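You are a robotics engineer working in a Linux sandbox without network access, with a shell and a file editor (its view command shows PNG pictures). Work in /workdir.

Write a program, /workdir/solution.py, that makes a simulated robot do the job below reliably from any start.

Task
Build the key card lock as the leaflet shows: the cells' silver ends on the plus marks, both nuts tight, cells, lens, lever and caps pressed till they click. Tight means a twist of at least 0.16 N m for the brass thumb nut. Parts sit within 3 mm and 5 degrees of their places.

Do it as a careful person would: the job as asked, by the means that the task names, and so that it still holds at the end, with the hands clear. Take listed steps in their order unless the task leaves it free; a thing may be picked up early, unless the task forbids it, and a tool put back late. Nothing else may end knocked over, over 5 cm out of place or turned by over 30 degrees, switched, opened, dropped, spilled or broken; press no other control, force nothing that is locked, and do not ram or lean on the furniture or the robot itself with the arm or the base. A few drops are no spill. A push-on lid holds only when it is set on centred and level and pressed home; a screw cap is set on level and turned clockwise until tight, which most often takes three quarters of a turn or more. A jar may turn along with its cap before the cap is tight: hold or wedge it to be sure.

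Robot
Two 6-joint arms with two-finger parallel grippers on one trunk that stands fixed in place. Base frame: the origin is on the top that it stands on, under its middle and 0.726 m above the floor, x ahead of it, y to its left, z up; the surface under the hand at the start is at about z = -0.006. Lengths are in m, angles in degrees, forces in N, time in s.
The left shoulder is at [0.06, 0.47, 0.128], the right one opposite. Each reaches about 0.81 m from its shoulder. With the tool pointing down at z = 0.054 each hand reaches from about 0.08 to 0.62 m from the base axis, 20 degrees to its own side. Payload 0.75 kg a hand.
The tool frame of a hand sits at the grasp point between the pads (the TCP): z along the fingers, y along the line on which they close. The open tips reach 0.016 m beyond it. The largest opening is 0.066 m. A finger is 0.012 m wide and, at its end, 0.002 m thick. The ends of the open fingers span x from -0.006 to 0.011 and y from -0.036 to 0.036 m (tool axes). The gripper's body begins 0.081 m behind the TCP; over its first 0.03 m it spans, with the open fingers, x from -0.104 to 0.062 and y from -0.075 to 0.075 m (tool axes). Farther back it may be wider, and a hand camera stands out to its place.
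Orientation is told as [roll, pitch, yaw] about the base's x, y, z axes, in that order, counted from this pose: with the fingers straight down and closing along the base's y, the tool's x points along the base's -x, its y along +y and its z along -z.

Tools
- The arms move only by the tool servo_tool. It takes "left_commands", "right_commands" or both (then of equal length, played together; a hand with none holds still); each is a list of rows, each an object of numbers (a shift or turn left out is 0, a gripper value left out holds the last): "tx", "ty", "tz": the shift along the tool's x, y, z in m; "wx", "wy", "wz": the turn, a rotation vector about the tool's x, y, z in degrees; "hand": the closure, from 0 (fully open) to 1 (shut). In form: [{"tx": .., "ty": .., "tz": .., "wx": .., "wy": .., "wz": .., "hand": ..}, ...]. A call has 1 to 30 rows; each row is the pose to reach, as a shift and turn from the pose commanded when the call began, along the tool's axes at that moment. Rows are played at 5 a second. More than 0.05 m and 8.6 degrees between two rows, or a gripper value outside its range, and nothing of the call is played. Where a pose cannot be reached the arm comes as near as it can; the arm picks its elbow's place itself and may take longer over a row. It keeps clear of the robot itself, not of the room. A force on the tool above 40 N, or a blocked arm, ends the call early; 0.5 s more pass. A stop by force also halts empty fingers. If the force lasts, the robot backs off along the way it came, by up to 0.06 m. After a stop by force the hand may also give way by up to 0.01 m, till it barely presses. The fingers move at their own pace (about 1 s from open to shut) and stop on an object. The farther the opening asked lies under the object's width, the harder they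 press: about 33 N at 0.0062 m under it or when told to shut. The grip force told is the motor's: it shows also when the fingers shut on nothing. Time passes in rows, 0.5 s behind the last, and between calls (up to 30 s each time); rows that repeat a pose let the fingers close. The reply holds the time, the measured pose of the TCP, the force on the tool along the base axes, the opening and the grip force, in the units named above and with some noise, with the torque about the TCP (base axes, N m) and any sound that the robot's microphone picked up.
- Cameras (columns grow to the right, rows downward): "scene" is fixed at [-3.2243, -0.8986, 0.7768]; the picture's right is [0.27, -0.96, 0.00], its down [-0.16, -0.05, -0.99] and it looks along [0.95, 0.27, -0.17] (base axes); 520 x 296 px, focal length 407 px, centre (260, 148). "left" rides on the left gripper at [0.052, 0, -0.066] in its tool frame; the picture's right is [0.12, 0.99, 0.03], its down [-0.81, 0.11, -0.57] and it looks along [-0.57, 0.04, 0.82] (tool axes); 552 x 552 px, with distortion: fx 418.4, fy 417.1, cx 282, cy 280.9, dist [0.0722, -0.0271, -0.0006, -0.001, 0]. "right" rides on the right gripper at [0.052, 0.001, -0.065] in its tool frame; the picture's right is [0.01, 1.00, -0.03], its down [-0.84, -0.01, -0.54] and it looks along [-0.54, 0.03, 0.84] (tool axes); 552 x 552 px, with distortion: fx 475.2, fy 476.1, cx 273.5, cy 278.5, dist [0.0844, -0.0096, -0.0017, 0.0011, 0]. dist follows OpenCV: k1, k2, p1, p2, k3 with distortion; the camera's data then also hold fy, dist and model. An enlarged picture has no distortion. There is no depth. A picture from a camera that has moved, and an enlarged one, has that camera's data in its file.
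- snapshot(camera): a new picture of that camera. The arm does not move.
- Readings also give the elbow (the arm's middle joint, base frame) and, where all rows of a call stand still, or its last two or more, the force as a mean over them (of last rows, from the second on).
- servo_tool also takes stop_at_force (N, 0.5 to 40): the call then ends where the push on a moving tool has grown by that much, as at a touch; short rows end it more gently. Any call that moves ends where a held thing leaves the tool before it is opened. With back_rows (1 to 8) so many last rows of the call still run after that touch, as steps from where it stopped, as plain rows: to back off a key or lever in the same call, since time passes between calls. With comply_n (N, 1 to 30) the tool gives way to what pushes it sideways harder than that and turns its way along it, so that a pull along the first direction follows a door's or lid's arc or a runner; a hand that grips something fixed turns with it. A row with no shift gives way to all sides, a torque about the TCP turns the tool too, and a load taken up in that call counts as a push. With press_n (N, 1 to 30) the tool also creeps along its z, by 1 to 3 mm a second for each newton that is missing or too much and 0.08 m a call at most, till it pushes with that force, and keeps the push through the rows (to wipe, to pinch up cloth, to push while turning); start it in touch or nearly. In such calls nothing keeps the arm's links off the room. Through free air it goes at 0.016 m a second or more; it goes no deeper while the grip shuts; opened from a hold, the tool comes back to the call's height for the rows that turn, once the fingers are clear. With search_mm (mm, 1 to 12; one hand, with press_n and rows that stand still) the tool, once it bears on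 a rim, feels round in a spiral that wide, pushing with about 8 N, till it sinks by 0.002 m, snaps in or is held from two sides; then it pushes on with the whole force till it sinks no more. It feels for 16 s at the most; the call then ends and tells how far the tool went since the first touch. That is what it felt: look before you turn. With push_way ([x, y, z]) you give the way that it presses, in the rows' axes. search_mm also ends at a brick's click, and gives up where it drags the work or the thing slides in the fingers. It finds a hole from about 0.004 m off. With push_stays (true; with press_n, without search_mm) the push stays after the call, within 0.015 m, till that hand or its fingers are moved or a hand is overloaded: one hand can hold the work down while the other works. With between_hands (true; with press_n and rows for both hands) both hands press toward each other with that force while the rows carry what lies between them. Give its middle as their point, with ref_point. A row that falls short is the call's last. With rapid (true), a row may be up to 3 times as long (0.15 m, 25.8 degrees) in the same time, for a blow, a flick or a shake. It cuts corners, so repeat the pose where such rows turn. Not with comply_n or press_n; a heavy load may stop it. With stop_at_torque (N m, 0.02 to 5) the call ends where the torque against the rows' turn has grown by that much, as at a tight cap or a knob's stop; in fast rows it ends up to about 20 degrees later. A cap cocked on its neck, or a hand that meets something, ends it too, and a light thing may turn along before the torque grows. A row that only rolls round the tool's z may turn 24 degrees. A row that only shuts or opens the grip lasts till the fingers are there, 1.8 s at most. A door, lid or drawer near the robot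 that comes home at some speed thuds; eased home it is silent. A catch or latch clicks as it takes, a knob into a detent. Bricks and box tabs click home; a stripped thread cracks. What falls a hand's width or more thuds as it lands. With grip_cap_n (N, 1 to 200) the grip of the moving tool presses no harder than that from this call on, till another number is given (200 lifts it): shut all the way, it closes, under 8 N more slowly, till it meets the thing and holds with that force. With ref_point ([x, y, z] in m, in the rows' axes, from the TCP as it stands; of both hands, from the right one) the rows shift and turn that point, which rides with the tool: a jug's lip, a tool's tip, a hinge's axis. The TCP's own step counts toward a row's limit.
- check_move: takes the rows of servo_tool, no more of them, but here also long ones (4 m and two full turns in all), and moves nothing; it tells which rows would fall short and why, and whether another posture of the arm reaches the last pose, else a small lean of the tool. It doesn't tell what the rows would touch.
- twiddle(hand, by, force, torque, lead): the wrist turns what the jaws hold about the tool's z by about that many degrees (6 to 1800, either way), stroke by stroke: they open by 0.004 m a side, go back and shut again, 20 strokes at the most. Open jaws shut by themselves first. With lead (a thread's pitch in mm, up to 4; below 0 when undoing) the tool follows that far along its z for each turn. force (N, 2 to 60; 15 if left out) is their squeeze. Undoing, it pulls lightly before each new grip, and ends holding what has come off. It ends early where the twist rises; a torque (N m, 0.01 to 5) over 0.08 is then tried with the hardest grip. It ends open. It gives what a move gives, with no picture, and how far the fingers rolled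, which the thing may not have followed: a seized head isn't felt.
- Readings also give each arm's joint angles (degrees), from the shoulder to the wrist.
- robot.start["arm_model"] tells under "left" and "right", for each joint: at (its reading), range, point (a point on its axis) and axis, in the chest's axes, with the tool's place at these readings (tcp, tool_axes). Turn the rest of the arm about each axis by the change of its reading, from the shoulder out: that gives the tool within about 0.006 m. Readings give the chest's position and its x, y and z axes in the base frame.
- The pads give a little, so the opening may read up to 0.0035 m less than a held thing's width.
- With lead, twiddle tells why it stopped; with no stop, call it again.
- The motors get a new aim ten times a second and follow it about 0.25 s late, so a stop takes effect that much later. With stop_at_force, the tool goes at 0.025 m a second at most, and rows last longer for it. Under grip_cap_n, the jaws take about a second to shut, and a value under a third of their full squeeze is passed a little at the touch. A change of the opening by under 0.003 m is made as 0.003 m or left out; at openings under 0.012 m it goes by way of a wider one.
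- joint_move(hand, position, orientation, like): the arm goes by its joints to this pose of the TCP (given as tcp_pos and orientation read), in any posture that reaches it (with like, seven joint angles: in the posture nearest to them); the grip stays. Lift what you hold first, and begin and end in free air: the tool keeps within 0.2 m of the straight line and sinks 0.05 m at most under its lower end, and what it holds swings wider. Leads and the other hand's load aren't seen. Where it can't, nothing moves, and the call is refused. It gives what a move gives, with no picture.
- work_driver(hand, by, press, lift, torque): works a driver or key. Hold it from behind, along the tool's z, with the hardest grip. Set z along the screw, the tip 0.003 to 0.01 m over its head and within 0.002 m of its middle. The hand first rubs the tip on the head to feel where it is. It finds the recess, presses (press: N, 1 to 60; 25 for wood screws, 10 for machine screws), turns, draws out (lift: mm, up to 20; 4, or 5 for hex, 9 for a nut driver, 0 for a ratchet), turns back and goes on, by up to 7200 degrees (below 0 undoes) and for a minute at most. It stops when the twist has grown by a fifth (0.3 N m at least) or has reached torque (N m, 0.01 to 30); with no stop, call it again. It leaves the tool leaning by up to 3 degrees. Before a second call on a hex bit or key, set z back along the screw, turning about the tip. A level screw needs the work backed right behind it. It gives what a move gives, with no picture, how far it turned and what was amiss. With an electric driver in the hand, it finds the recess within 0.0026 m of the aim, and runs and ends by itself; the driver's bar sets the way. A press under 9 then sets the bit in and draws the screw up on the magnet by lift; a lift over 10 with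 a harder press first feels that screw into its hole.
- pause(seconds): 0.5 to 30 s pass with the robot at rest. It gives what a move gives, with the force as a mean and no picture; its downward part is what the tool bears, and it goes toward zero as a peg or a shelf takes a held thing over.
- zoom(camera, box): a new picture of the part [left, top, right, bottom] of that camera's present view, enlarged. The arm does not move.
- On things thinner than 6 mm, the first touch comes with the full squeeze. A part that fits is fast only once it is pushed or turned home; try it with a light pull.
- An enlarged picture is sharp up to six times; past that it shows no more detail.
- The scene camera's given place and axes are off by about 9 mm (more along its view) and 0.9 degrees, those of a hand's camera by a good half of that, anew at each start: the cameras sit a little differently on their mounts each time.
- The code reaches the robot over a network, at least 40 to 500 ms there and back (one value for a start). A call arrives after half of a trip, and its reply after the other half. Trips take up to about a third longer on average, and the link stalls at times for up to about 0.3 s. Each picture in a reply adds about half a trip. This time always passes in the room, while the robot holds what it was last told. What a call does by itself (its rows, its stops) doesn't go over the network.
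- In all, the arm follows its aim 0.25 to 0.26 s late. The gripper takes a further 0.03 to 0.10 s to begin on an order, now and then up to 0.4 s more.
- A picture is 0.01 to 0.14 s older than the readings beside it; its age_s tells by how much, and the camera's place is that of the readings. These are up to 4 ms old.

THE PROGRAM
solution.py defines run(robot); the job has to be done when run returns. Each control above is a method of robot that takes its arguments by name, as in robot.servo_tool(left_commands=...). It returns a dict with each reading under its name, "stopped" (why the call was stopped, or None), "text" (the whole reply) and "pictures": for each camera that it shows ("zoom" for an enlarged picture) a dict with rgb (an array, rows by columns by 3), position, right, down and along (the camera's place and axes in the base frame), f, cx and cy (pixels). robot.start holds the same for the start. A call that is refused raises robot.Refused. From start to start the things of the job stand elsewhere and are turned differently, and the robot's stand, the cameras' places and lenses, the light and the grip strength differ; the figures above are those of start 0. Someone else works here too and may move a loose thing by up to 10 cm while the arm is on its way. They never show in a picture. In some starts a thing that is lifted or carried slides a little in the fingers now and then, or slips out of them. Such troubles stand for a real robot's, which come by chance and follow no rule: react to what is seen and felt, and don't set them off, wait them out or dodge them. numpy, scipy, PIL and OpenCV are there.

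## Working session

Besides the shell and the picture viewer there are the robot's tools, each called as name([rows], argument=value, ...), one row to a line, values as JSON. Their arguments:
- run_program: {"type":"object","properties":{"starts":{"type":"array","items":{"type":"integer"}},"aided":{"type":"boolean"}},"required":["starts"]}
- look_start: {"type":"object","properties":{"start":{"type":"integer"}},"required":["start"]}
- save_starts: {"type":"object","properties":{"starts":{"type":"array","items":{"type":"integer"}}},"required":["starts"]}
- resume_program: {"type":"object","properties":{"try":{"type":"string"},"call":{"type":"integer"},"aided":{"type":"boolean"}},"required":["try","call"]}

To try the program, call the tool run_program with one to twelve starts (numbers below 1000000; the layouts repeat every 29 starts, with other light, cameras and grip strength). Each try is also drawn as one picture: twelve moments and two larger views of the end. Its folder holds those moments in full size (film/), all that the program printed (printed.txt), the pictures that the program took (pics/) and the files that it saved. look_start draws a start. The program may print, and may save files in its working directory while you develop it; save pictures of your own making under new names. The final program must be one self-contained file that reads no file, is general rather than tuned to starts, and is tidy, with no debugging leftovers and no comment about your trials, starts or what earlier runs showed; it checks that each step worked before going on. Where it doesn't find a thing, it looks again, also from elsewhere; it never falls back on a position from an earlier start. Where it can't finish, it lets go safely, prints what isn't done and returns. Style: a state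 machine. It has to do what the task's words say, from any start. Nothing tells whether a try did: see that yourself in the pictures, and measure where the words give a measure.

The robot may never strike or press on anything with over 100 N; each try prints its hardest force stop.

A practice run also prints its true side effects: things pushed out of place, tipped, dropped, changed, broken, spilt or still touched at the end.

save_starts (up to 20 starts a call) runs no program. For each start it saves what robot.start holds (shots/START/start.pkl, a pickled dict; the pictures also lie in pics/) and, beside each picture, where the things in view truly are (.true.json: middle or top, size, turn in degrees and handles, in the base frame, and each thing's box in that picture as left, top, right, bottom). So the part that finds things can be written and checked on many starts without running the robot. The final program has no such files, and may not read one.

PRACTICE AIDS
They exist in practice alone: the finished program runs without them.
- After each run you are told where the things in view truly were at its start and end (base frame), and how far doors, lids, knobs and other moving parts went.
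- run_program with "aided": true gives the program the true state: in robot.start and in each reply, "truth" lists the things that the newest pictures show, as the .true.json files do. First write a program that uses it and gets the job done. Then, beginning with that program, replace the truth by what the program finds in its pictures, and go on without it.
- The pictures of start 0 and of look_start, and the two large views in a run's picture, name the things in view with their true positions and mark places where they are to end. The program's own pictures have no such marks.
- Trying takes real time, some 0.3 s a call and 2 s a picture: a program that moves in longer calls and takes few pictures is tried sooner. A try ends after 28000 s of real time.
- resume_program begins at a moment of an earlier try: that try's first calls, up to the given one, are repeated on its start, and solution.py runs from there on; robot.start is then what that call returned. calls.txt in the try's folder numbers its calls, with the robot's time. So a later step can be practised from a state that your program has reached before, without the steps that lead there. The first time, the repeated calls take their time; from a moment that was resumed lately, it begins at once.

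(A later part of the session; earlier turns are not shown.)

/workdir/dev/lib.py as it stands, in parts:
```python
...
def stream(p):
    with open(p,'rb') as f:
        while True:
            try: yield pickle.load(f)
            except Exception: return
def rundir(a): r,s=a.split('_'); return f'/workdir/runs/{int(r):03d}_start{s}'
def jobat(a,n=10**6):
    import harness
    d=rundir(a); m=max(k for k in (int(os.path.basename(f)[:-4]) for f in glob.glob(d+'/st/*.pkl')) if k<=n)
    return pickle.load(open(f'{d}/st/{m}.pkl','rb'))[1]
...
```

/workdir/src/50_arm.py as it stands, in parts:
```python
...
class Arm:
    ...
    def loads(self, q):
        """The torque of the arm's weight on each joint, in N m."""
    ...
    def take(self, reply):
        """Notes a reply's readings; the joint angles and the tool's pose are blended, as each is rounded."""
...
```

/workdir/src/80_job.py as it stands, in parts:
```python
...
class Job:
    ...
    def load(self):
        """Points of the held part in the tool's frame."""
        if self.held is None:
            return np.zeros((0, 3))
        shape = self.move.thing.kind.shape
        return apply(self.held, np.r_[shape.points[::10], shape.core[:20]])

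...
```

run_program(starts=[105,106,107,108,109,110,111,112])

```text
start 105: the program ran to its end; ended at 1662 s after 880 calls; force stops 0; side effects: none; picture: runs/031_start105/film.png
truly, at the start (base frame, m): circuit board middle [0.451, 0.264, 0.007], turned -156.0 degrees; reader coil middle [0.237, -0.397, 0.005], turned -154.0 degrees; lock motor middle [0.507, 0.369, 0.009], turned -59.0 degrees; lever hub middle [0.13, 0.291, 0.008], turned -168.0 degrees; spring ring middle [0.199, -0.034, 0.005], turned -113.0 degrees; lock cover middle [0.373, -0.018, 0.016], turned -84.0 degrees; orange lock cell middle [0.067, 0.229, 0.006], turned 161.0 degrees; orange lock cell middle [0.098, 0.063, 0.006], turned 171.0 degrees; orange lock cell middle [0.155, -0.384, 0.006], turned -179.0 degrees; brass thumb nut middle [0.286, 0.243, 0.007], turned -30.0 degrees; reader lens middle [0.279, 0.331, 0.006], turned -10.0 degrees; door lever middle [0.408, -0.31, 0.018], turned -170.0 degrees; lever cap middle [0.231, 0.159, 0.006], turned 77.0 degrees; card lock leaflet middle [0.566, -0.02, 0.143], turned -92.0 degrees; wooden spindle holder middle [0.222, -0.325, 0.01], turned -131.0 degrees
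truly, at the end (base frame, m): lock cover middle [0.285, -0.052, 0.045], turned -88.0 degrees; brass thumb nut middle [0.29, -0.206, 0.064], turned 96.0 degrees; brass thumb nut middle [0.281, 0.105, 0.064], turned -54.0 degrees; reader lens middle [0.285, -0.05, 0.064], turned -141.0 degrees; keyhole cap middle [0.288, -0.169, 0.063], turned 48.0 degrees; door lever middle [0.239, -0.133, 0.076], turned -88.0 degrees; lever cap middle [0.287, -0.131, 0.096], turned 154.0 degrees; wooden spindle holder middle [0.223, -0.324, 0.01], turned -129.0 degrees; carton of spare cells middle [0.564, 0.481, 0.031], turned -104.0 degrees; carton of blank cards middle [0.579, -0.517, 0.028], turned -118.0 degrees
inspect: the nut is not where it was
set_down: the left arm stopped: stopped (left hand): the held thing left the tool; the commanded pose is now the measured one
carry: something is in the left arm's way
The lock is built.
sim 1662 real 1977 cpu 178

start 106: the program ran to its end; ended at 1557 s after 805 calls; force stops 0; side effects: none; picture: runs/031_start106/film.png
truly, at the start (base frame, m): circuit board middle [0.521, -0.321, 0.006], turned -24.0 degrees; reader coil middle [0.191, -0.191, 0.004], turned 0.0 degrees; lock motor middle [0.397, 0.16, 0.008], turned -74.0 degrees; lever hub middle [0.212, -0.263, 0.007], turned 157.0 degrees; spring ring middle [0.117, 0.225, 0.004], turned -30.0 degrees; square spindle middle [0.418, -0.349, 0.029], turned 86.0 degrees; key cylinder middle [0.602, -0.323, 0.01], turned 137.0 degrees; lock cover middle [0.421, -0.077, 0.016], turned -81.0 degrees; orange lock cell middle [0.244, -0.555, 0.005], turned -1.0 degrees; orange lock cell middle [0.473, 0.314, 0.005], turned 118.0 degrees; orange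 lock cell middle [0.116, 0.044, 0.005], turned -139.0 degrees; orange lock cell middle [0.299, 0.329, 0.005], turned 0.0 degrees; brass thumb nut middle [0.249, -0.041, 0.005], turned 176.0 degrees; brass thumb nut middle [0.229, 0.148, 0.005], turned 149.0 degrees; reader lens middle [0.353, -0.46, 0.005], turned -33.0 degrees; keyhole cap middle [0.234, -0.598, 0.004], turned -163.0 degrees
truly, at the end (base frame, m): lock cover middle [0.317, -0.091, 0.046], turned -87.0 degrees; brass thumb nut middle [0.31, 0.075, 0.066], turned -167.0 degrees; brass thumb nut middle [0.325, -0.255, 0.066], turned -168.0 degrees; reader lens middle [0.317, -0.089, 0.066], turned 74.0 degrees; keyhole cap middle [0.323, -0.215, 0.065], turned -11.0 degrees; door lever middle [0.27, -0.177, 0.079], turned -88.0 degrees; lever cap middle [0.321, -0.175, 0.1], turned -95.0 degrees; wooden spindle holder middle [0.418, -0.35, 0.009], turned -80.0 degrees; carton of spare cells middle [0.585, 0.435, 0.03], turned -91.0 degrees
The lock is built.
sim 1556 real 1805 cpu 132

start 107: the program ran to its end; ended at 1166 s after 758 calls; force stops 1, the hardest at 133 N; side effects: none; picture: runs/031_start107/film.png
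truly, at the start (base frame, m): circuit board middle [0.047, 0.262, 0.007], turned 21.0 degrees; reader coil middle [0.408, -0.395, 0.005], turned 78.0 degrees; lock motor middle [0.389, 0.347, 0.009], turned -142.0 degrees; lever hub middle [0.279, 0.243, 0.008], turned 2.0 degrees; spring ring middle [0.376, 0.234, 0.005], turned -147.0 degrees; square spindle middle [0.308, -0.289, 0.03], turned -157.0 degrees; key cylinder middle [0.215, 0.217, 0.011], turned -170.0 degrees; lock cover middle [0.459, -0.041, 0.017], turned -82.0 degrees; orange lock cell middle [0.224, -0.395, 0.006], turned 98.0 degrees; orange lock cell middle [0.103, 0.034, 0.006], turned -32.0 degrees; orange lock cell middle [0.384, -0.299, 0.006], turned 26.0 degrees; orange lock cell middle [0.401, -0.507, 0.006], turned 35.0 degrees; brass thumb nut middle [0.193, 0.253, 0.006], turned 116.0 degrees; brass thumb nut middle [0.196, -0.148, 0.006], turned 23.0 degrees; reader lens middle [0.47, -0.352, 0.006], turned -159.0 degrees; keyhole cap middle [0.159, -0.027, 0.005], turned 57.0 degrees
truly, at the end (base frame, m): lock cover middle [0.307, -0.028, 0.047], turned -82.0 degrees; brass thumb nut middle [0.283, 0.134, 0.066], turned 14.0 degrees; brass thumb nut middle [0.331, -0.189, 0.066], turned 79.0 degrees; reader lens middle [0.306, -0.027, 0.066], turned -61.0 degrees; keyhole cap middle [0.325, -0.15, 0.066], turned -160.0 degrees; door lever middle [0.268, -0.117, 0.079], turned -82.0 degrees; lever cap middle [0.319, -0.11, 0.1], turned -5.0 degrees; wooden spindle holder middle [0.307, -0.289, 0.01], turned -81.0 degrees; carton of spare cells middle [0.521, 0.518, 0.028], turned -120.0 degrees; carton of blank cards middle [0.59, -0.462, 0.029], turned -128.0 degrees
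carry: the right arm stopped: stopped (right hand): the force on the tool passed its limit at 133 N (the readings are from after the stop); the commanded pose is now the measured one
inspect: the lever is not where it was
The lock is built.
sim 1166 real 1410 cpu 106

start 108: the program ran to its end; ended at 1269 s after 833 calls; force stops 0; side effects: none; picture: runs/031_start108/film.png
truly, at the start (base frame, m): circuit board middle [0.28, 0.503, 0.005], turned 99.0 degrees; reader coil middle [0.484, -0.301, 0.003], turned -101.0 degrees; lock motor middle [0.373, 0.444, 0.007], turned 52.0 degrees; lever hub middle [0.384, 0.332, 0.007], turned -54.0 degrees; spring ring middle [0.289, -0.217, 0.003], turned 43.0 degrees; lock cover middle [0.377, 0.026, 0.015], turned -102.0 degrees; orange lock cell middle [0.305, 0.406, 0.005], turned -172.0 degrees; orange lock cell middle [0.495, 0.274, 0.005], turned 10.0 degrees; orange lock cell middle [0.134, 0.033, 0.005], turned 75.0 degrees; orange lock cell middle [0.148, 0.314, 0.005], turned -33.0 degrees; brass thumb nut middle [0.077, 0.059, 0.005], turned 174.0 degrees; brass thumb nut middle [0.088, -0.181, 0.005], turned -70.0 degrees; reader lens middle [0.139, -0.348, 0.004], turned 25.0 degrees; keyhole cap middle [0.12, 0.139, 0.004], turned 169.0 degrees; door lever middle [0.386, -0.279, 0.009], turned -92.0 degrees; lever cap middle [0.016, -0.229, 0.004], turned -131.0 degrees
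truly, at the end (base frame, m): lock cover middle [0.247, 0.054, 0.045], turned -101.0 degrees; brass thumb nut middle [0.279, 0.21, 0.064], turned -67.0 degrees; brass thumb nut middle [0.217, -0.104, 0.064], turned -33.0 degrees; reader lens middle [0.248, 0.056, 0.064], turned -32.0 degrees; keyhole cap middle [0.224, -0.064, 0.063], turned -21.0 degrees; door lever middle [0.183, -0.016, 0.076], turned -101.0 degrees; lever cap middle [0.231, -0.025, 0.097], turned 126.0 degrees; carton of blank cards middle [0.357, -0.48, 0.026], turned -58.0 degrees; wooden spindle holder middle [0.19, -0.246, 0.009], turned -109.0 degrees; carton of spare cells middle [0.628, 0.505, 0.027], turned -59.0 degrees
inspect: the lever needs another grip
inspect: the lever needs another grip
The lock is built.
sim 1269 real 1709 cpu 141

start 109: the program ran to its end; ended at 1336 s after 763 calls; force stops 0; side effects: none; picture: runs/031_start109/film.png
truly, at the start (base frame, m): circuit board middle [0.291, 0.191, -0.001], turned -94.0 degrees; reader coil middle [0.164, -0.219, -0.003], turned 149.0 degrees; lock motor middle [0.131, 0.078, 0.001], turned -161.0 degrees; lever hub middle [0.342, 0.058, 0.0], turned 13.0 degrees; spring ring middle [0.443, 0.239, -0.003], turned 84.0 degrees; square spindle middle [0.429, -0.333, 0.021], turned -147.0 degrees; key cylinder middle [0.532, 0.153, 0.003], turned 1.0 degrees; lock cover middle [0.46, -0.104, 0.008], turned -89.0 degrees; orange lock cell middle [0.225, -0.469, -0.002], turned -9.0 degrees; orange lock cell middle [0.377, 0.107, -0.002], turned 9.0 degrees; orange lock cell middle [0.197, -0.352, -0.002], turned 1.0 degrees; orange lock cell middle [0.243, -0.519, -0.002], turned 73.0 degrees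; brass thumb nut middle [0.44, -0.467, -0.001], turned 32.0 degrees; brass thumb nut middle [0.224, 0.109, -0.001], turned 87.0 degrees; reader lens middle [0.322, 0.25, -0.002], turned 23.0 degrees; keyhole cap middle [0.56, -0.425, -0.002], turned 178.0 degrees
truly, at the end (base frame, m): square spindle middle [0.302, -0.22, 0.048], turned -4.0 degrees; lock cover middle [0.304, -0.144, 0.036], turned -92.0 degrees; brass thumb nut middle [0.3, -0.294, 0.054], turned 15.0 degrees; brass thumb nut middle [0.31, 0.008, 0.054], turned 156.0 degrees; reader lens middle [0.322, 0.25, -0.002], turned 23.0 degrees; door lever middle [0.092, -0.607, 0.003], turned -12.0 degrees; lever cap middle [0.461, -0.387, -0.002], turned -95.0 degrees; carton of spare cells middle [0.536, 0.331, 0.021], turned -109.0 degrees
carry: something is in the left arm's way
pick: the right arm stopped: out of reach
pick: the right arm stopped: out of reach
pick: the right arm stopped: out of reach
pick: the right arm stopped: out of reach
pick: the right arm stopped: out of reach
pick: the right arm stopped: out of reach
inspect: the lever is not where it was
inspect: the lever is not where it was
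pick: the right arm stopped: out of reach
pick: the right arm stopped: out of reach
inspect: the lever is not where it was
sim 1335 real 1578 cpu 161

start 110: the program ran to its end; ended at 1275 s after 711 calls; force stops 0; side effects: none; picture: runs/031_start110/film.png
truly, at the start (base frame, m): circuit board middle [0.585, 0.365, 0.005], turned 81.0 degrees; reader coil middle [0.192, 0.436, 0.004], turned 12.0 degrees; lock motor middle [0.514, -0.3, 0.007], turned -111.0 degrees; lever hub middle [0.125, -0.069, 0.007], turned 93.0 degrees; spring ring middle [0.207, -0.441, 0.004], turned -11.0 degrees; key cylinder middle [0.412, -0.36, 0.009], turned 98.0 degrees; lock cover middle [0.394, 0.027, 0.015], turned -91.0 degrees; orange lock cell middle [0.579, 0.306, 0.005], turned -2.0 degrees; orange lock cell middle [0.461, 0.444, 0.005], turned -47.0 degrees; orange lock cell middle [0.433, 0.338, 0.005], turned 159.0 degrees; orange lock cell middle [0.37, 0.23, 0.005], turned 21.0 degrees; brass thumb nut middle [0.389, -0.208, 0.005], turned -26.0 degrees; brass thumb nut middle [0.276, 0.561, 0.005], turned -73.0 degrees; reader lens middle [0.236, -0.268, 0.004], turned 101.0 degrees; keyhole cap middle [0.264, 0.332, 0.004], turned -48.0 degrees; door lever middle [0.392, -0.287, 0.009], turned -176.0 degrees
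truly, at the end (base frame, m): lock motor middle [0.295, -0.001, 0.038], turned -94.0 degrees; square spindle middle [0.292, -0.04, 0.054], turned 175.0 degrees; lock cover middle [0.298, 0.038, 0.043], turned -94.0 degrees; brass thumb nut middle [0.31, 0.188, 0.061], turned 44.0 degrees; reader lens middle [0.236, -0.268, 0.004], turned 101.0 degrees; keyhole cap middle [0.264, 0.332, 0.004], turned -48.0 degrees; door lever middle [0.135, -0.05, 0.017], turned -180.0 degrees; lever cap middle [0.175, -0.271, 0.004], turned -44.0 degrees; carton of spare cells middle [0.552, 0.592, 0.03], turned -95.0 degrees; card lock leaflet middle [0.586, -0.039, 0.135], turned -91.0 degrees
inspect: the lever is not where it was
inspect: the lever is not where it was
inspect: the lever is not where it was
inspect: the lever is not where it was
inspect: the lever needs another grip
inspect: the lever needs another grip
inspect: the lever needs another grip
inspect: the lever is not where it was
inspect: the lever is not where it was
sim 1274 real 1516 cpu 135

start 111: the program ran to its end; ended at 1297 s after 818 calls; force stops 0; side effects: none; picture: runs/031_start111/film.png
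truly, at the start (base frame, m): circuit board middle [0.223, -0.421, 0.004], turned 124.0 degrees; reader coil middle [0.198, -0.512, 0.002], turned 75.0 degrees; lock motor middle [0.416, 0.237, 0.006], turned 107.0 degrees; lever hub middle [0.136, -0.031, 0.005], turned 31.0 degrees; spring ring middle [0.194, 0.382, 0.002], turned 31.0 degrees; square spindle middle [0.366, -0.288, 0.026], turned -54.0 degrees; key cylinder middle [0.194, 0.111, 0.007], turned -39.0 degrees; lock cover middle [0.35, -0.042, 0.013], turned -90.0 degrees; orange lock cell middle [0.152, -0.137, 0.003], turned 125.0 degrees; orange lock cell middle [0.12, 0.183, 0.003], turned 60.0 degrees; orange lock cell middle [0.323, 0.285, 0.003], turned 149.0 degrees; orange lock cell middle [-0.036, -0.251, 0.003], turned -116.0 degrees; brass thumb nut middle [0.573, -0.366, 0.003], turned 64.0 degrees; brass thumb nut middle [0.144, -0.328, 0.003], turned -41.0 degrees; reader lens middle [0.26, 0.237, 0.003], turned -174.0 degrees; keyhole cap middle [0.388, -0.516, 0.002], turned -144.0 degrees
truly, at the end (base frame, m): lock cover middle [0.246, -0.104, 0.042], turned -87.0 degrees; brass thumb nut middle [0.256, -0.257, 0.06], turned 9.0 degrees; brass thumb nut middle [0.238, 0.051, 0.06], turned 169.0 degrees; reader lens middle [0.26, 0.237, 0.003], turned -174.0 degrees; door lever middle [0.342, -0.405, 0.015], turned 92.0 degrees; lever cap middle [0.093, -0.263, 0.002], turned -161.0 degrees; wooden spindle holder middle [0.367, -0.288, 0.007], turned -68.0 degrees; carton of blank cards middle [0.5, -0.566, 0.026], turned -63.0 degrees; carton of spare cells middle [0.482, 0.431, 0.028], turned -51.0 degrees; card lock leaflet middle [0.533, -0.108, 0.131], turned -90.0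 degrees
calibrate: the lock was seen too seldom
calibrate: the lock was seen too seldom
calibrate: the lock was seen too seldom
pick: the motor has moved
inspect: the motor is not where it was
carry: the right arm stopped: stopped (right hand): the held thing left the tool; the commanded pose is now the measured one
carry: the right arm stopped: stopped (right hand): the held thing left the tool; the commanded pose is now the measured one
tighten: something is in the left arm's way
inspect: the lever needs another grip
inspect: the lever needs another grip
inspect: the lever needs another grip
inspect: the lever needs another grip
inspect: the lever needs another grip
inspect: the lever needs another grip
inspect: the lever is not where it was
inspect: the lever needs another grip
inspect: the lever needs another grip
sim 1297 real 1536 cpu 144

start 112: the program ran to its end; ended at 266 s after 151 calls; force stops 0; side effects: none; picture: runs/031_start112/film.png
truly, at the start (base frame, m): circuit board middle [0.522, -0.385, 0.005], turned 7.0 degrees; reader coil middle [0.046, -0.345, 0.003], turned 72.0 degrees; lock motor middle [0.133, 0.335, 0.007], turned -100.0 degrees; lever hub middle [0.395, -0.453, 0.006], turned 26.0 degrees; spring ring middle [0.376, -0.377, 0.003], turned 130.0 degrees; square spindle middle [0.346, -0.277, 0.028], turned 113.0 degrees; key cylinder middle [0.153, -0.303, 0.009], turned 132.0 degrees; lock cover middle [0.325, -0.014, 0.015], turned -90.0 degrees; orange lock cell middle [0.393, 0.135, 0.004], turned -149.0 degrees; orange lock cell middle [0.372, 0.201, 0.004], turned -143.0 degrees; orange lock cell middle [0.401, 0.07, 0.004], turned -145.0 degrees; orange lock cell middle [0.18, -0.37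, 0.004], turned 106.0 degrees; brass thumb nut middle [0.256, 0.353, 0.005], turned 76.0 degrees; brass thumb nut middle [0.313, -0.366, 0.005], turned 1.0 degrees; reader lens middle [0.092, 0.013, 0.004], turned -97.0 degrees; keyhole cap middle [0.105, 0.097, 0.004], turned 159.0 degrees
truly, at the end (base frame, m): circuit board middle [0.522, -0.385, 0.005], turned 7.0 degrees; reader coil middle [0.046, -0.345, 0.003], turned 72.0 degrees; lock motor middle [0.133, 0.335, 0.007], turned -100.0 degrees; lever hub middle [0.395, -0.453, 0.006], turned 26.0 degrees; spring ring middle [0.376, -0.377, 0.003], turned 130.0 degrees; key cylinder middle [0.153, -0.303, 0.009], turned 132.0 degrees; lock cover middle [0.325, -0.014, 0.015], turned -90.0 degrees; orange lock cell middle [0.393, 0.135, 0.004], turned -149.0 degrees; orange lock cell middle [0.239, 0.028, 0.039], turned -90.0 degrees; orange lock cell middle [0.401, 0.07, 0.004], turned -145.0 degrees; orange lock cell middle [0.18, -0.37, 0.004], turned 106.0 degrees; brass thumb nut middle [0.256, 0.353, 0.005], turned 76.0 degrees; reader lens middle [0.092, 0.013, 0.004], turned -97.0 degrees; keyhole cap middle [0.105, 0.097, 0.004], turned 159.0 degrees; door lever middle [0.054, -0.266, 0.009], turned -54.0 degrees; lever cap middle [0.231, 0.182, 0.004], turned -89.0 degrees
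inspect: the cell needs another grip
inspect: the cell needs another grip
inspect: the cell needs another grip
inspect: the cell needs another grip
inspect: the cell needs another grip
inspect: the cell needs another grip
inspect: the cell needs another grip
inspect: the cell needs another grip
inspect: the cell needs another grip
sim 265 real 451 cpu 102
```

```bash
cd /workdir/dev; python digest.py 31
```

```text
105 FINISH lever cap | search cell x3 @125; set_down cell @203; search key cylinder @391; !inspect: nut is not where it was @482; search nut x20 @565; set_down nut x2 @623; !SOUND heard: thud @623; !set_down: left arm stopped: held thing left tool @623; hunt nut x2 @627; !carry: something is in left arm's way @854
106 FINISH lever cap | set_down motor @250; set_down spring ring @322; search lever @638; set_down lever @649; set_down lever cap @762
107 FINISH lever cap | search cell @182; !carry: right arm stopped: force on tool passed its limit at 133 N ( @430; set_down lever @618; !inspect: lever is not where it was @629; search lever @634; search lens @699
108 FINISH lever cap | search coil @313; route-3 @324; sits cover 0.78 3.0mm 0.3deg @429; check cover @433; sits cover 0.76 3.4mm 0.2deg @433; sits cover 0.78 3.0mm 0.1deg @467; regrip cover @472; sits cover 0.77 2.3mm 0.5deg @485; set_down lever @644; !inspect: lever needs another grip @655; !inspect: lever needs another grip @660; press lever @690; press keyhole cap @747
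109 RECOVER lever | route-5 @53; !carry: something is in left arm's way @108; search cell @197; !pick: right arm stopped: out of reach @202; !pick: right arm stopped: out of reach @210; line_up hub @268; set_down spring ring @343; set_down key cylinder @424; !pick: right arm stopped: out of reach @686; !pick: right arm stopped: out of reach @693; !pick: right arm stopped: out of reach @701; !pick: right arm stopped: out of reach @708; !inspect: lever is not where it was @711; search lever x8 @717; !inspect: lever is not where it was @726; !pick: right arm stopped: out of reach @739; !pick: right arm stopped: out of reach @755; !inspect: lever is not where it was @758
110 RECOVER lever | sits cell 0.82 3.9mm 0.4deg @114; check cell @119; sits cell 0.77 2.6mm 0.4deg @149; sits cell 0.72 2.6mm 1.0deg @225; !inspect: lever is not where it was @619; search lever x12 @622; !inspect: lever is not where it was @626; !inspect: lever is not where it was @633; set_down lever x2 @647; !inspect: lever is not where it was @677; !inspect: lever needs another grip @685; !inspect: lever needs another grip @698; !inspect: lever needs another grip @701; !inspect: lever is not where it was @704; !inspect: lever is not where it was @709
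111 RECOVER lever | !calibrate: lock was seen too seldom @8; !calibrate: lock was seen too seldom @32; !calibrate: lock was seen too seldom @56; !pick: motor has moved @316; !inspect: motor is not where it was @320; search motor @324; set_down motor @336; !carry: right arm stopped: held thing left tool @531; search cover x2 @535; !SOUND heard: thud @552; !carry: right arm stopped: held thing left tool @552; !tighten: something is in left arm's way @616; tighten nut @659; set_down lever @774; !inspect: lever needs another grip @785; !inspect: lever needs another grip @790; !inspect: lever needs another grip @793; !inspect: lever needs another grip @796; !inspect: lever needs another grip @799; !inspect: lever needs another grip @802; !inspect: lever is not where it was @805; !inspect: lever needs another grip @808; search lever x2 @811; !inspect: lever needs another grip @816
112 RECOVER cell | !inspect: cell needs another grip @123; !inspect: cell needs another grip @127; !inspect: cell needs another grip @131; !inspect: cell needs another grip @134; !inspect: cell needs another grip @137; !inspect: cell needs another grip @140; !inspect: cell needs another grip @143; !inspect: cell needs another grip @146; !inspect: cell needs another grip @149
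```

```bash
cd /workdir/dev; cat > lg.sh <<'E'
#!/bin/bash
# lg.sh RUN_START from to
d=/workdir/runs/$(printf %03d ${1%_*})_start${1#*_}
awk -v a=$2 -v b=$3 '/^[A-Z_]+ .*@/{split($0,p,"@");n=p[2]+0} n>=a&&n<=b' $d/log.txt | grep -v "${4:-trim}" | cut -c1-150 | tr '\n' '|' | sed 's/|\([A-Z]\)/\n\1/g; s/  */ /g'; echo
E
chmod +x lg.sh; ./lg.sh 31_107 415 440; ./lg.sh 31_105 847 858; ./lg.sh 31_109 100 112;  ./lg.sh 31_111 612 622; cat calls.py; cat show.py
```

```text
CHOOSE spindle @416 t=592| plan cover right cost 2 (1,1) gaps 66,66 from [458. -42.] to seat lean 10
SIGHT cover @416 t=592| route 0 7| off 1.48 4.78| # 420| located 0.50 0.71 [-0.44 -0.53 -0.15] [0.16 -0.2 -0.12]
INSPECT cover @420 t=597| route 0 7| off 1.01 8.07| # 422| seen cover 0.64 [-0.11 1.14 1.55 -0.09 0.41 0.07]
PICK cover @422 t=599| # 425| close 0.76 [0.26 0.25 -0.2 -0.03 -0.11 -0.02]| off 1.77 2.28| glided [1.04 -0.65 -1.29]| landed [0.43 -0.24 -2.29]| gripped 59.80 60.28 [0.37 -0.52 -1.51 0.04 -0.16 0.01] [3.6 2.4 0.2]| # 430| held 0.60 59.80 [0.75 0.02 -1.75 -0.04 -0. 0.05]
CARRY cover @430 t=609| route 1 5.79
SETBACK the right arm stopped: stopped (right hand): the force on the tool passed its limit at 133 N (the readings are from after the stop); the comma
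RECOVER cover @431 t=610| # 434| held 0.23 60.10 [-1.59 0.79 -5.59 0.41 4.21 -0.84]
CARRY cover @434 t=613| route 1 5.19| off 6.28 5.97| off 7.30 7.56| # 437| held 0.27 60.10 [-1.1 0.72 -5.9 0.48 5.34 -1.3 ]
LINE_UP cover @437 t=616| # 439| held 0.56 60.10 [2.11 0.48 -8.21 1.43 8.49 -1.7 ]|
PICK lever cap @847 t=1601| # 850| close 0.87 [-0.59 0.46 -0.76 -0. -0.03 -0. ]| off 1.59 1.71| glided [-0.65 0.94 -1.16]| landed [-0.65 0.94 -1.16]| gripped 25.70 26.69 [1.24 -0.46 -1.06 0.19 0.15 0.04] [0.6 1. 4. ]| # 854| held 0.83 25.70 [1.09 -0. -1.04 0.11 0.23 -0. ]
CARRY lever cap @854 t=1612| route 1 1.08| off 0.23 2.52| off 22.99 10.05
SETBACK something is in the left arm's way
RECOVER lever cap @856 t=1618| # 859| held 0.78 25.70 [1.08 0.01 -1.16 0.12 0.81 -0. ]|
PICK cell @101 t=152| # 104| close 0.61 [0.31 -0.16 -0.19 0. -0.02 0.1 ]| off 0.75 1.77| glided [-0.43 0.65 -0.01]| landed [-0.43 0.65 -0.01]| gripped 11.60 12.87 [0.86 0.69 -0.98 -0.05 0.11 0.06] [0.3 -0.1 5.7]| # 108| held 0.61 11.60 [0.77 -0.04 -1.15 -0.05 -0.04 -0.31]
CARRY cell @108 t=166| route 1 4.00| off 16.69 3.13
SETBACK something is in the left arm's way
RECOVER cell @109 t=170| # 112| held 0.55 11.60 [0.69 -0.08 -1.25 -0.05 0.23 -0.37]
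CARRY cell @112 t=173| route 0 4.00| off 1.42 7.34| # 114| held 0.58 11.60 [0.85 -0.12 -1.64 -0.05 0.95 -0.42]| located 0.85 0.85 [-0.35 0.2 -0.08] [-0. 0. -0.]|
PUSH nut @612 t=894| push 2.00 [0.39 0.59 13.15] [-0.04 -0.35 -0.19] [0.2 0.3 2.2] 22.20| push 2.00 [-0.99 0.9 5.87] [0.02 0.05 0.27] [2.1 5.2 10.1] 22.20
TIGHTEN nut @616 t=900| route 0 7| off 0.99 2.36| route 0 7| off 1.06 3.35| # 620| located 0.71 0.85 [-0.97 -0.56 0.63] [0.18 0.11 -0.22]| off 1.18 1.53| glided [-0.05 1.18 -0.2 ]| landed [0.12 0.34 -0.19]| stroke False 161.67 [0. 0.13 6.28] [0.04, 0.03, 0.07] [0.4 1. 0.4] 22.40 16.50| stroke False 161.37 [-0.1 0.22 4.49] [-0.1, 0.04, 0.04] [0.2 0.7 0.1] 22.70 16.70| stroke False 161.60 [-0.64 0.86 1.73] [-0.08, -0.03, -0.02] [-2.3 4.1 1.2] 22.90 17.20| off 0.85 2.08| glided [-0.5 -0.02 -0.7 ]| landed [-0.5 -0.02 -0.7 ]| stroke False 161.49 [-0.02 0.1 3.73] [0.08, 0.01, 0.04] [-0.6 0.2 2.9] 22.60 18.70| stroke False 161.49 [-0.16 0.24 1.79] [0.08, 0.11, 0.07] [-0.5 2. 2.8] 22.40 17.10| stroke True 37.60 [0.05 0. 1.32] [-0.11, -0.03, -0.03] [-0.4 0.7 0.5] 22.70 17.90| off 9.88 4.40
SETBACK something is in the left arm's way|
from lib import *
a,lo,hi=sys.argv[1],int(sys.argv[2]),int(sys.argv[3])
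for n,name,k,x in stream(rundir(a)+'/rec.pkl'):
    if lo<=n<=hi:
        h=k.get('hand') or k.get('camera') or list(k)[0][:-9]
        arg=(np.round(np.array(k['position'])*1e3),np.round(k['orientation']),np.round(k['like'])) if name=='joint_move' else len(k.get(h+'_commands',[]))
        if isinstance(x,str): print(n,name,h,*(arg if name=='joint_move' else [arg]),x); continue
        if name in('snapshot','pause'): print(n,name); continue
        print(n,name[:5],h,*(arg if name=='joint_move' else [arg]),'t',x['clock'],'q',x[h+'_joint angles'],'p',np.round(np.array(x[h+'_tcp_pos'])*1e3),'F',x[h+'_ft_force'],x[h+'_ft_torque'],x[h+'_finger_gap'],(x['stopped'] or '')[:60],x.get('heard',''))
        if len(sys.argv)>4: print(x['text'][:int(sys.argv[4])])
"""show.py run_start n n n ... [z=zoom] [c=cols] [crop=u,v,r] [raw=1]; n may be run_start:n"""
from lib import *
opt=dict(a.split('=') for a in sys.argv[1:] if '=' in a); ims=[]; cache={}
for a in [a for a in sys.argv[1:] if '=' not in a]:
    if '_' in a:
        r,s=a.split('_'); d=f'/workdir/runs/{int(r):03d}_start{s}'
        R={n:list(x['pictures'].values())[0]['rgb'] for n,name,k,x in stream(d+'/rec.pkl') if name=='snapshot'}; TR=list(stream(d+'/tracks.pkl')); continue
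    n=min(R,key=lambda m:abs(m-int(a)-.1)); z=float(opt.get('z',1)); im=cv2.imdecode(R[n],1)[...,::-1]; im=(255*(im/255)**float(opt.get('g',.8))).astype(np.uint8)
    im=cv2.resize(im,None,fx=z,fy=z,interpolation=cv2.INTER_AREA if z<1 else cv2.INTER_CUBIC); T=[t for t in TR if t[0]==n]
    T=[max((t for t in T if t[1]==f),key=lambda t:t[2]) for f in dict.fromkeys(t[1] for t in T)]
    for t,col in zip([] if 'raw' in opt else T,[(0,255,0),(255,0,255),(0,255,255),(255,255,0)]):
        for u,w in (t[3].astype(float)+.5)*z: im[int(w),int(u)]=col
    if 'crop' in opt: u,w,r=map(float,opt['crop'].split(',')); im=cv2.getRectSubPix(im,(int(2*r*z),)*2,(round((552-u)*z)+.5,round((552-w)*z)+.5))
    im=np.ascontiguousarray(im[::-1,::-1]); cv2.putText(im,f'{s}:{n} '+' '.join('%.2f'%t[2] for t in T),(3,14),0,.5,(0,255,255),1); ims.append(im)
sheet(ims,min(len(ims),int(opt.get('c',3))))
```

```bash
cd /workdir/dev; python calls.py 31_107 429 436; python calls.py 31_105 853 856;  python calls.py 31_105 856 856 500 | tail -n +2; python calls.py 31_109 107 109; python calls.py 31_109 109 109 500 | tail -n +2; python show.py 31_107 422 430 434 z=.8
```

```text
429 servo right 5 t 608.7 q [44.3, 48.5, 0.0, 45.9, 7.6, 80.2, 127.9] p [458. -44.  62.] F [-0.3, -0.2, -5.6] [0.07, -0.04, 0.0] 0.0598  
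430 snapshot
431 joint right [305. -33. 200.] [  2.  11. -83.] [ 59.  21.   0.  67.   6.  82. 142.] t 610.3 q [53.0, 41.7, 0.0, 60.8, 4.3, 79.6, 138.0] p [367. -38.  48.] F [-2.6, -5.0, -3.5] [0.01, -0.13, -0.05] 0.0601 stopped (right hand): the force on the tool passed its limit 
432 servo right 3 t 611.5 q [53.0, 41.7, 0.0, 60.8, 4.4, 79.6, 138.0] p [367. -38.  48.] F [-3.2, -5.5, -3.8] [-0.02, -0.11, -0.04] 0.0601  
433 servo right 4 t 612.9 q [53.0, 40.5, 0.0, 56.0, 4.5, 85.1, 138.3] p [368. -35.  84.] F [0.9, -0.4, -5.9] [0.09, -0.05, 0.03] 0.0601  
434 snapshot
435 joint right [368. -35. 165.] [ -2.   4. -86.] [ 53.  37.   0.  47.   5.  95. 139.] t 614.1 q [53.1, 40.4, 0.0, 47.8, 4.5, 94.1, 139.3] p [367. -36. 128.] F [0.6, -0.7, -5.9] [0.06, -0.02, 0.01] 0.0601  
436 joint right [306. -29. 151.] [  2.  12. -83.] [ 59.  22.   0.  75.   6.  72. 141.] t 615.5 q [58.4, 25.8, 0.0, 74.5, 5.9, 72.6, 140.6] p [308. -30. 121.] F [3.1, 6.5, -2.3] [-0.1, 0.03, 0.01] 0.0601  
853 servo left 5 t 1611.8 q [43.3, 3.5, 0.0, 124.8, 39.4, 51.9, 77.7] p [235. 168.  66.] F [0.2, 0.2, -3.4] [-0.05, -0.07, 0.08] 0.0257  
854 snapshot
855 joint left [237. 166. 130.] [-2. 31. 58.] [ 43.  -4.   0. 120.  35.  60.  85.] t 1613.7 q [43.2, -2.2, 0.0, 120.6, 35.3, 59.9, 84.9] p [234. 169. 116.] F [-0.3, -0.7, -2.4] [-0.07, -0.06, 0.05] 0.0257  
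856 joint left [ 268. -109.  137.] [  2.  30. 138.] [  75.   36.    0.   58.  -17.   59. -142.] t 1618.5 q [74.7, 38.8, 0.0, 59.1, -17.0, 60.8, -141.1] p [ 269. -100.  104.] F [-3.3, 9.3, 1.9] [0.28, 0.05, 0.19] 0.0257  
clock: 1618.5
left_tcp_pos: [0.2688, -0.1003, 0.1044]
left_orientation: [-0.7, 26.5, 138.5]
left_ft_force: [-3.3, 9.3, 1.9]
left_ft_torque: [0.28, 0.05, 0.19]
left_finger_gap: 0.0257
left_gripper_force: 31.0
left_joint angles: [74.7, 38.8, 0.0, 59.1, -17.0, 60.8, -141.1]
left_elbow: [0.122, 0.2442, 0.3241]
right_tcp_pos: [0.2523, -0.4437, 0.2319]
right_orientation: [-1.6, -1.0, 1.4]
right_ft_force: [3.3, 0.9, 0.7]
right_ft_torque: [-0.01, -0.14, -0.04]
right_finger_gap: 0.0657
right_gripper_forc
107 servo left 5 t 165.5 q [50.4, 28.2, 0.0, 83.0, -0.9, 65.5, -119.4] p [371.  98.  57.] F [-0.1, -0.6, -2.8] [-0.07, -0.04, 0.01] 0.0116  
108 snapshot
109 joint left [320. -18. 136.] [-3.  3. 89.] [ 62.  40.   0.  47.  -1.  89. 151.] t 170.4 q [62.0, 42.3, 0.0, 47.4, -0.5, 88.7, 151.2] p [320. -16. 111.] F [1.2, -2.8, -0.7] [0.07, 0.09, 0.01] 0.0116  
clock: 170.4
left_tcp_pos: [0.3205, -0.0158, 0.1111]
left_orientation: [-1.1, 1.1, 89.2]
left_ft_force: [1.2, -2.8, -0.7]
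left_ft_torque: [0.07, 0.09, 0.01]
left_finger_gap: 0.0116
left_gripper_force: 31.6
left_joint angles: [62.0, 42.3, 0.0, 47.4, -0.5, 88.7, 151.2]
left_elbow: [0.1759, 0.253, 0.3099]
right_tcp_pos: [0.2579, -0.4448, 0.2303]
right_orientation: [-1.8, -1.1, 0.8]
right_ft_force: [-1.5, 0.4, -1.5]
right_ft_torque: [-0.05, 0.14, -0.02]
right_finger_gap: 0.066
right_gripper_force: 0
```

View /workdir/view/a.png

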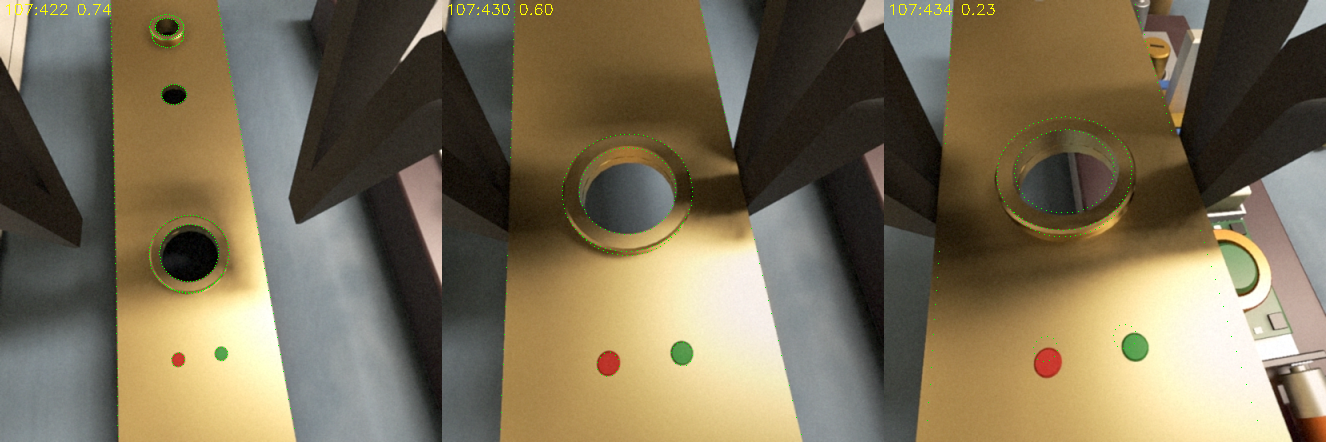

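```bash
cd /workdir/dev; cat > jm.py <<'E'
from lib import *
R=[]
for a in ['31_%d'%s for s in range(105,113)]+['23_%d'%s for s in range(100,104)]:
    job=jobat(a); t0=0; prev=None
    for n,name,k,x in stream(rundir(a)+'/rec.pkl'):
        if isinstance(x,str): continue
        if name=='joint_move':
            arm=job.arms[k['hand']=='right']; q0=arm.q; arm.take(x); aim=np.delete(k['like'],2)*DEG*(-arm.side,1,1,-arm.side,1,-arm.side)
            if n>3 and not x['stopped']: R.append((int(a[3:]),n,x['clock']-t0,prev=='joint_move',*((arm.q-q0)/DEG),*((arm.q-aim-arm.lag(arm.q,0))/DEG),arm.loads(arm.q)[1],arm.squeeze))
        if name!='snapshot':
            for b in job.arms: b.take(x)
        t0=x.get('clock',t0); prev=name
np.save('/tmp/jm.npy',R)
E
python jm.py; python -c "
import numpy as np
np.set_printoptions(precision=1,suppress=True,linewidth=200)
R=np.load('/tmp/jm.npy'); d=R[:,4:10]; e=R[:,10:16]; print(len(R))
m=np.abs(d).max(1)
for lo,hi in ((0,10),(10,20),(20,30),(30,45),(45,60),(60,90),(90,130),(130,200),(200,340)):
    k=(m>=lo)&(m<hi); print(lo,hi,k.sum(),m[k].mean().round(),np.percentile(R[k,2],[2,10,30]).round(2))
dn=d[:,1]>3; print('down',np.percentile(e[dn,1],[0,5,50,75,90,95,99,100])); up=d[:,1]<-3; print('up',np.percentile(e[up,1],[0,1,5,50,95,99,100]))
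print(R[dn][np.argsort(-e[dn,1])[:14]][:,[0,1,2,4,5,6,7,8,9,10,11,12,16,17]])
k=np.abs(d[:,5])>200; print(R[k&dn][:,[0,1,2,4,5,6,7,8,9,10,11,12,16,17]][:12])
"
```

```text
2040
0 10 175 8.0 [0.9 1.  1.2]
10 20 91 14.0 [1.  1.1 1.3]
20 30 172 25.0 [1.3 1.4 1.6]
30 45 274 39.0 [1.4 1.6 1.7]
45 60 336 52.0 [1.6 1.8 2. ]
60 90 444 77.0 [1.7 2.  2.3]
90 130 300 104.0 [2.1 2.3 2.5]
130 200 203 153.0 [2.6 2.7 2.8]
200 340 45 236.0 [3.5 3.7 4.1]
down [-2.3 -1.4 -1.1 -0.9 -0.7 -0.5 -0.4  1. ]
up [-0.9  0.5  0.6  0.9  1.3  1.6  2. ]
[[ 106.   671.     4.3  -25.6    3.1   -7.1   -2.1    5.3 -251.     0.2    1.    -0.2    5.6   32.8]
 [ 105.   856.     4.8  -31.5   41.   -61.5   52.3    0.9  226.     0.2    0.9    0.2    8.8   31. ]
 [ 109.   109.     4.9  -11.5   14.2  -35.6   -0.4   23.2 -270.6    0.2    0.7    0.2    8.8   31.6]
 [ 102.   251.     2.9   41.8    3.2   -8.3    1.     7.   150.4   -0.2    0.1   -0.6    8.6   31.2]
 [ 111.   139.     2.6   70.3   18.3   -8.8   -0.2   -9.1   -0.9   -0.3   -0.3    0.3    1.5    0. ]
 [ 112.   135.     4.1   -0.6    4.1    3.4   -0.3   -7.1  178.9   -0.1   -0.4   -0.4    2.1    0.1]
 [ 103.   798.     3.8   56.2    9.3   -8.2    6.2   -8.5   27.5   -0.3   -0.4    0.3    1.6    0. ]
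 [ 109.    73.     2.7   71.2   18.7   -7.9   -0.1  -10.    -0.5   -0.3   -0.4    0.5    1.2    0.1]
 [ 109.   725.     2.5   -4.8    5.8   13.1  -21.6  -10.4 -122.3    0.2   -0.4   -0.5    0.4    0. ]
 [ 109.    77.     2.4  -55.7   19.6   -6.6   -0.5  -22.2    8.8    0.2   -0.4    0.4    1.6    0.1]
 [ 111.   778.     1.8    0.    11.4   31.8  -46.4  -20.4   -9.    -0.3   -0.4   -0.6    3.    29.3]
 [ 111.   143.     2.3  -56.7   16.5   -3.2   -0.5  -22.9    7.6    0.3   -0.4    0.2    1.6    0.1]
 [ 109.    96.     2.8   -7.7    7.4   -7.8    0.4   10.6  123.7    0.2   -0.4    0.4    1.2    0. ]
 [ 103.    71.     2.5  -51.     9.1    2.     0.6  -20.5   13.7    0.4   -0.4   -0.5    1.6    0. ]]
[[ 105.   319.     4.3  -40.9   23.5  -34.4    0.6   11.3  250.8    0.1   -1.1    0.2    8.8   30.9]
 [ 105.   500.     4.4   46.1   37.4  -65.4   31.5    3.8  211.6   -0.2   -1.3    0.6    8.7   31.5]
 [ 105.   666.     4.2  -28.4   44.6  -71.1   33.1   45.5 -208.3    0.1   -1.5    0.9    8.8    0. ]
 [ 105.   672.     4.2  -17.6   25.2  -46.2   34.9   41.9 -204.9    0.2   -1.3    0.6    8.4    0. ]
 [ 105.   823.     4.9  -32.9   50.6  -84.     0.9   33.1 -260.2    0.1   -0.9   -0.1    8.8   31. ]
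 [ 105.   856.     4.8  -31.5   41.   -61.5   52.3    0.9  226.     0.2    0.9    0.2    8.8   31. ]
 [ 106.   671.     4.3  -25.6    3.1   -7.1   -2.1    5.3 -251.     0.2    1.    -0.2    5.6   32.8]
 [ 107.   194.     3.8   38.6   61.2  -85.     0.9   22.5  217.8   -0.2   -1.2    0.5    8.4   32.7]
 [ 107.   256.     4.1  -55.9   53.6  -90.5   18.    42.5  240.     0.2   -1.     0.3    9.5   33. ]
 [ 108.   174.     4.7   54.4    9.2  -18.9  -20.2    3.2  233.6   -0.2   -1.1    0.5    6.8    0.1]
 [ 108.   575.     4.3  -14.4   11.9  -25.    -0.6   14.5 -257.4    0.    -0.7    0.4    5.5   31.4]
 [ 108.   664.     3.5   -0.9    3.2    2.9    0.4   -6.1  206.2    0.1   -0.9   -0.3    4.4    0. ]]
```

```bash
cd /workdir/dev; python calls.py 31_109 109 109 2500 | tail -n 5 | cut -c1-300; python calls.py 31_109 110 113; python calls.py 31_105 857 860; python calls.py 31_106 669 673;  python calls.py 23_102 249 253; python calls.py 31_107 431 431 2500 | grep -v "^left_\|^right_\|^chest" | cut -c1-400
```

```text
right_joint angles: [9.2, -30.9, 0.0, 118.3, -1.9, 91.9, 8.3]
right_elbow: [-0.042, -0.4869, 0.416]
chest position: [-0.0001, -0.0, 0.128]
chest axes: [[1.0, 0.0, 0.0], [0.0, 1.0, 0.0], [0.0, 0.0, 1.0]]
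head pan, tilt: [-30.9, 53.7]
110 servo left 3 t 171.8 q [62.0, 42.3, 0.0, 47.4, -0.5, 88.7, 151.2] p [320. -16. 111.] F [-0.2, -1.5, -1.5] [0.05, 0.04, -0.01] 0.0116  
111 servo left 4 t 173.3 q [62.0, 43.1, 0.0, 40.3, -0.6, 95.2, 151.2] p [321. -16. 142.] F [-3.5, 6.2, -2.4] [-0.04, -0.04, 0.02] 0.0116  
112 snapshot
113 joint left [322. -18. 105.] [-4.  5. 89.] [ 62.  38.   0.  56.  -1.  80. 151.] t 174.9 q [62.0, 41.6, 0.0, 55.4, -0.8, 80.2, 151.1] p [321. -16.  77.] F [3.4, -6.5, 0.3] [0.04, 0.05, 0.04] 0.0116  
857 servo left 3 t 1619.9 q [74.7, 38.8, 0.0, 59.1, -16.8, 60.7, -141.8] p [ 268. -101.  104.] F [-3.7, 11.3, 1.2] [0.35, 0.09, 0.09] 0.0257  
858 servo left 4 t 1621.5 q [74.7, 38.3, 0.0, 54.2, -16.1, 66.1, -143.4] p [ 269. -100.  135.] F [0.3, 0.9, -2.3] [-0.05, -0.04, -0.03] 0.0257  
859 snapshot
860 joint left [ 281. -118.  146.] [  2.  30. 138.] [  74.   40.    0.   50.  -15.   64. -145.] t 1623.3 q [73.8, 40.5, 0.0, 50.4, -15.2, 64.8, -144.7] p [ 279. -114.  136.] F [-0.6, 5.3, -1.6] [0.13, 0.0, -0.01] 0.0257  
669 snapshot
670 joint right [ 132. -105.  143.] [  3.   1. -51.] [ 79.   2.   0. 104.  -1.  71. 131.] t 1305.6 q [79.2, 4.8, 0.0, 104.5, -0.8, 70.2, 130.5] p [ 132. -108.  123.] F [0.2, -0.5, -4.4] [0.1, 0.06, -0.02] 0.0275  
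671 joint right [ 298. -165.  153.] [  0.   3. 175.] [  53.    6.    0.   97.   -3.   75. -121.] t 1309.9 q [53.6, 7.9, 0.0, 97.4, -2.9, 75.5, -120.5] p [ 297. -165.  138.] F [2.4, 3.0, -2.1] [0.0, -0.1, -0.03] 0.0275  
672 snapshot
673 servo right 4 t 1312.8 q [50.0, 9.4, 0.0, 98.4, -2.7, 71.8, -124.1] p [ 320. -173.  123.] F [-0.1, 0.7, -0.6] [-0.04, -0.07, 0.02] 0.0275  
249 servo right 6 t 362.3 q [21.4, 35.5, 0.0, 67.7, -1.4, 74.9, -87.2] p [ 547. -284.   70.] F [-0.6, 0.7, -2.2] [0.04, -0.11, -0.03] 0.0195  
250 snapshot
251 joint right [301.   5.  98.] [ 1. -1.  0.] [63. 37.  0. 60. -1. 82. 63.] t 365.2 q [63.2, 38.7, 0.0, 59.4, -0.4, 81.9, 63.2] p [300.   3.  83.] F [2.4, 3.5, 1.2] [-0.1, 0.07, 0.02] 0.0195  
252 snapshot
253 servo right 4 t 366.9 q [65.6, 36.4, 0.0, 66.6, -0.5, 76.4, 65.3] p [276.   3.  67.] F [2.4, 5.5, 0.0] [-0.07, 0.04, 0.0] 0.0195  
431 joint right [305. -33. 200.] [  2.  11. -83.] [ 59.  21.   0.  67.   6.  82. 142.] t 610.3 q [53.0, 41.7, 0.0, 60.8, 4.3, 79.6, 138.0] p [367. -38.  48.] F [-2.6, -5.0, -3.5] [0.01, -0.13, -0.05] 0.0601 stopped (right hand): the force on the tool passed its limit 
clock: 610.3
head pan, tilt: [-4.6, 63.0]
stops so far: 1, the hardest at 133 N
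stopped (right hand): the force on the tool passed its limit at 133 N (the readings are from after the stop); the commanded pose is now the measured one
```

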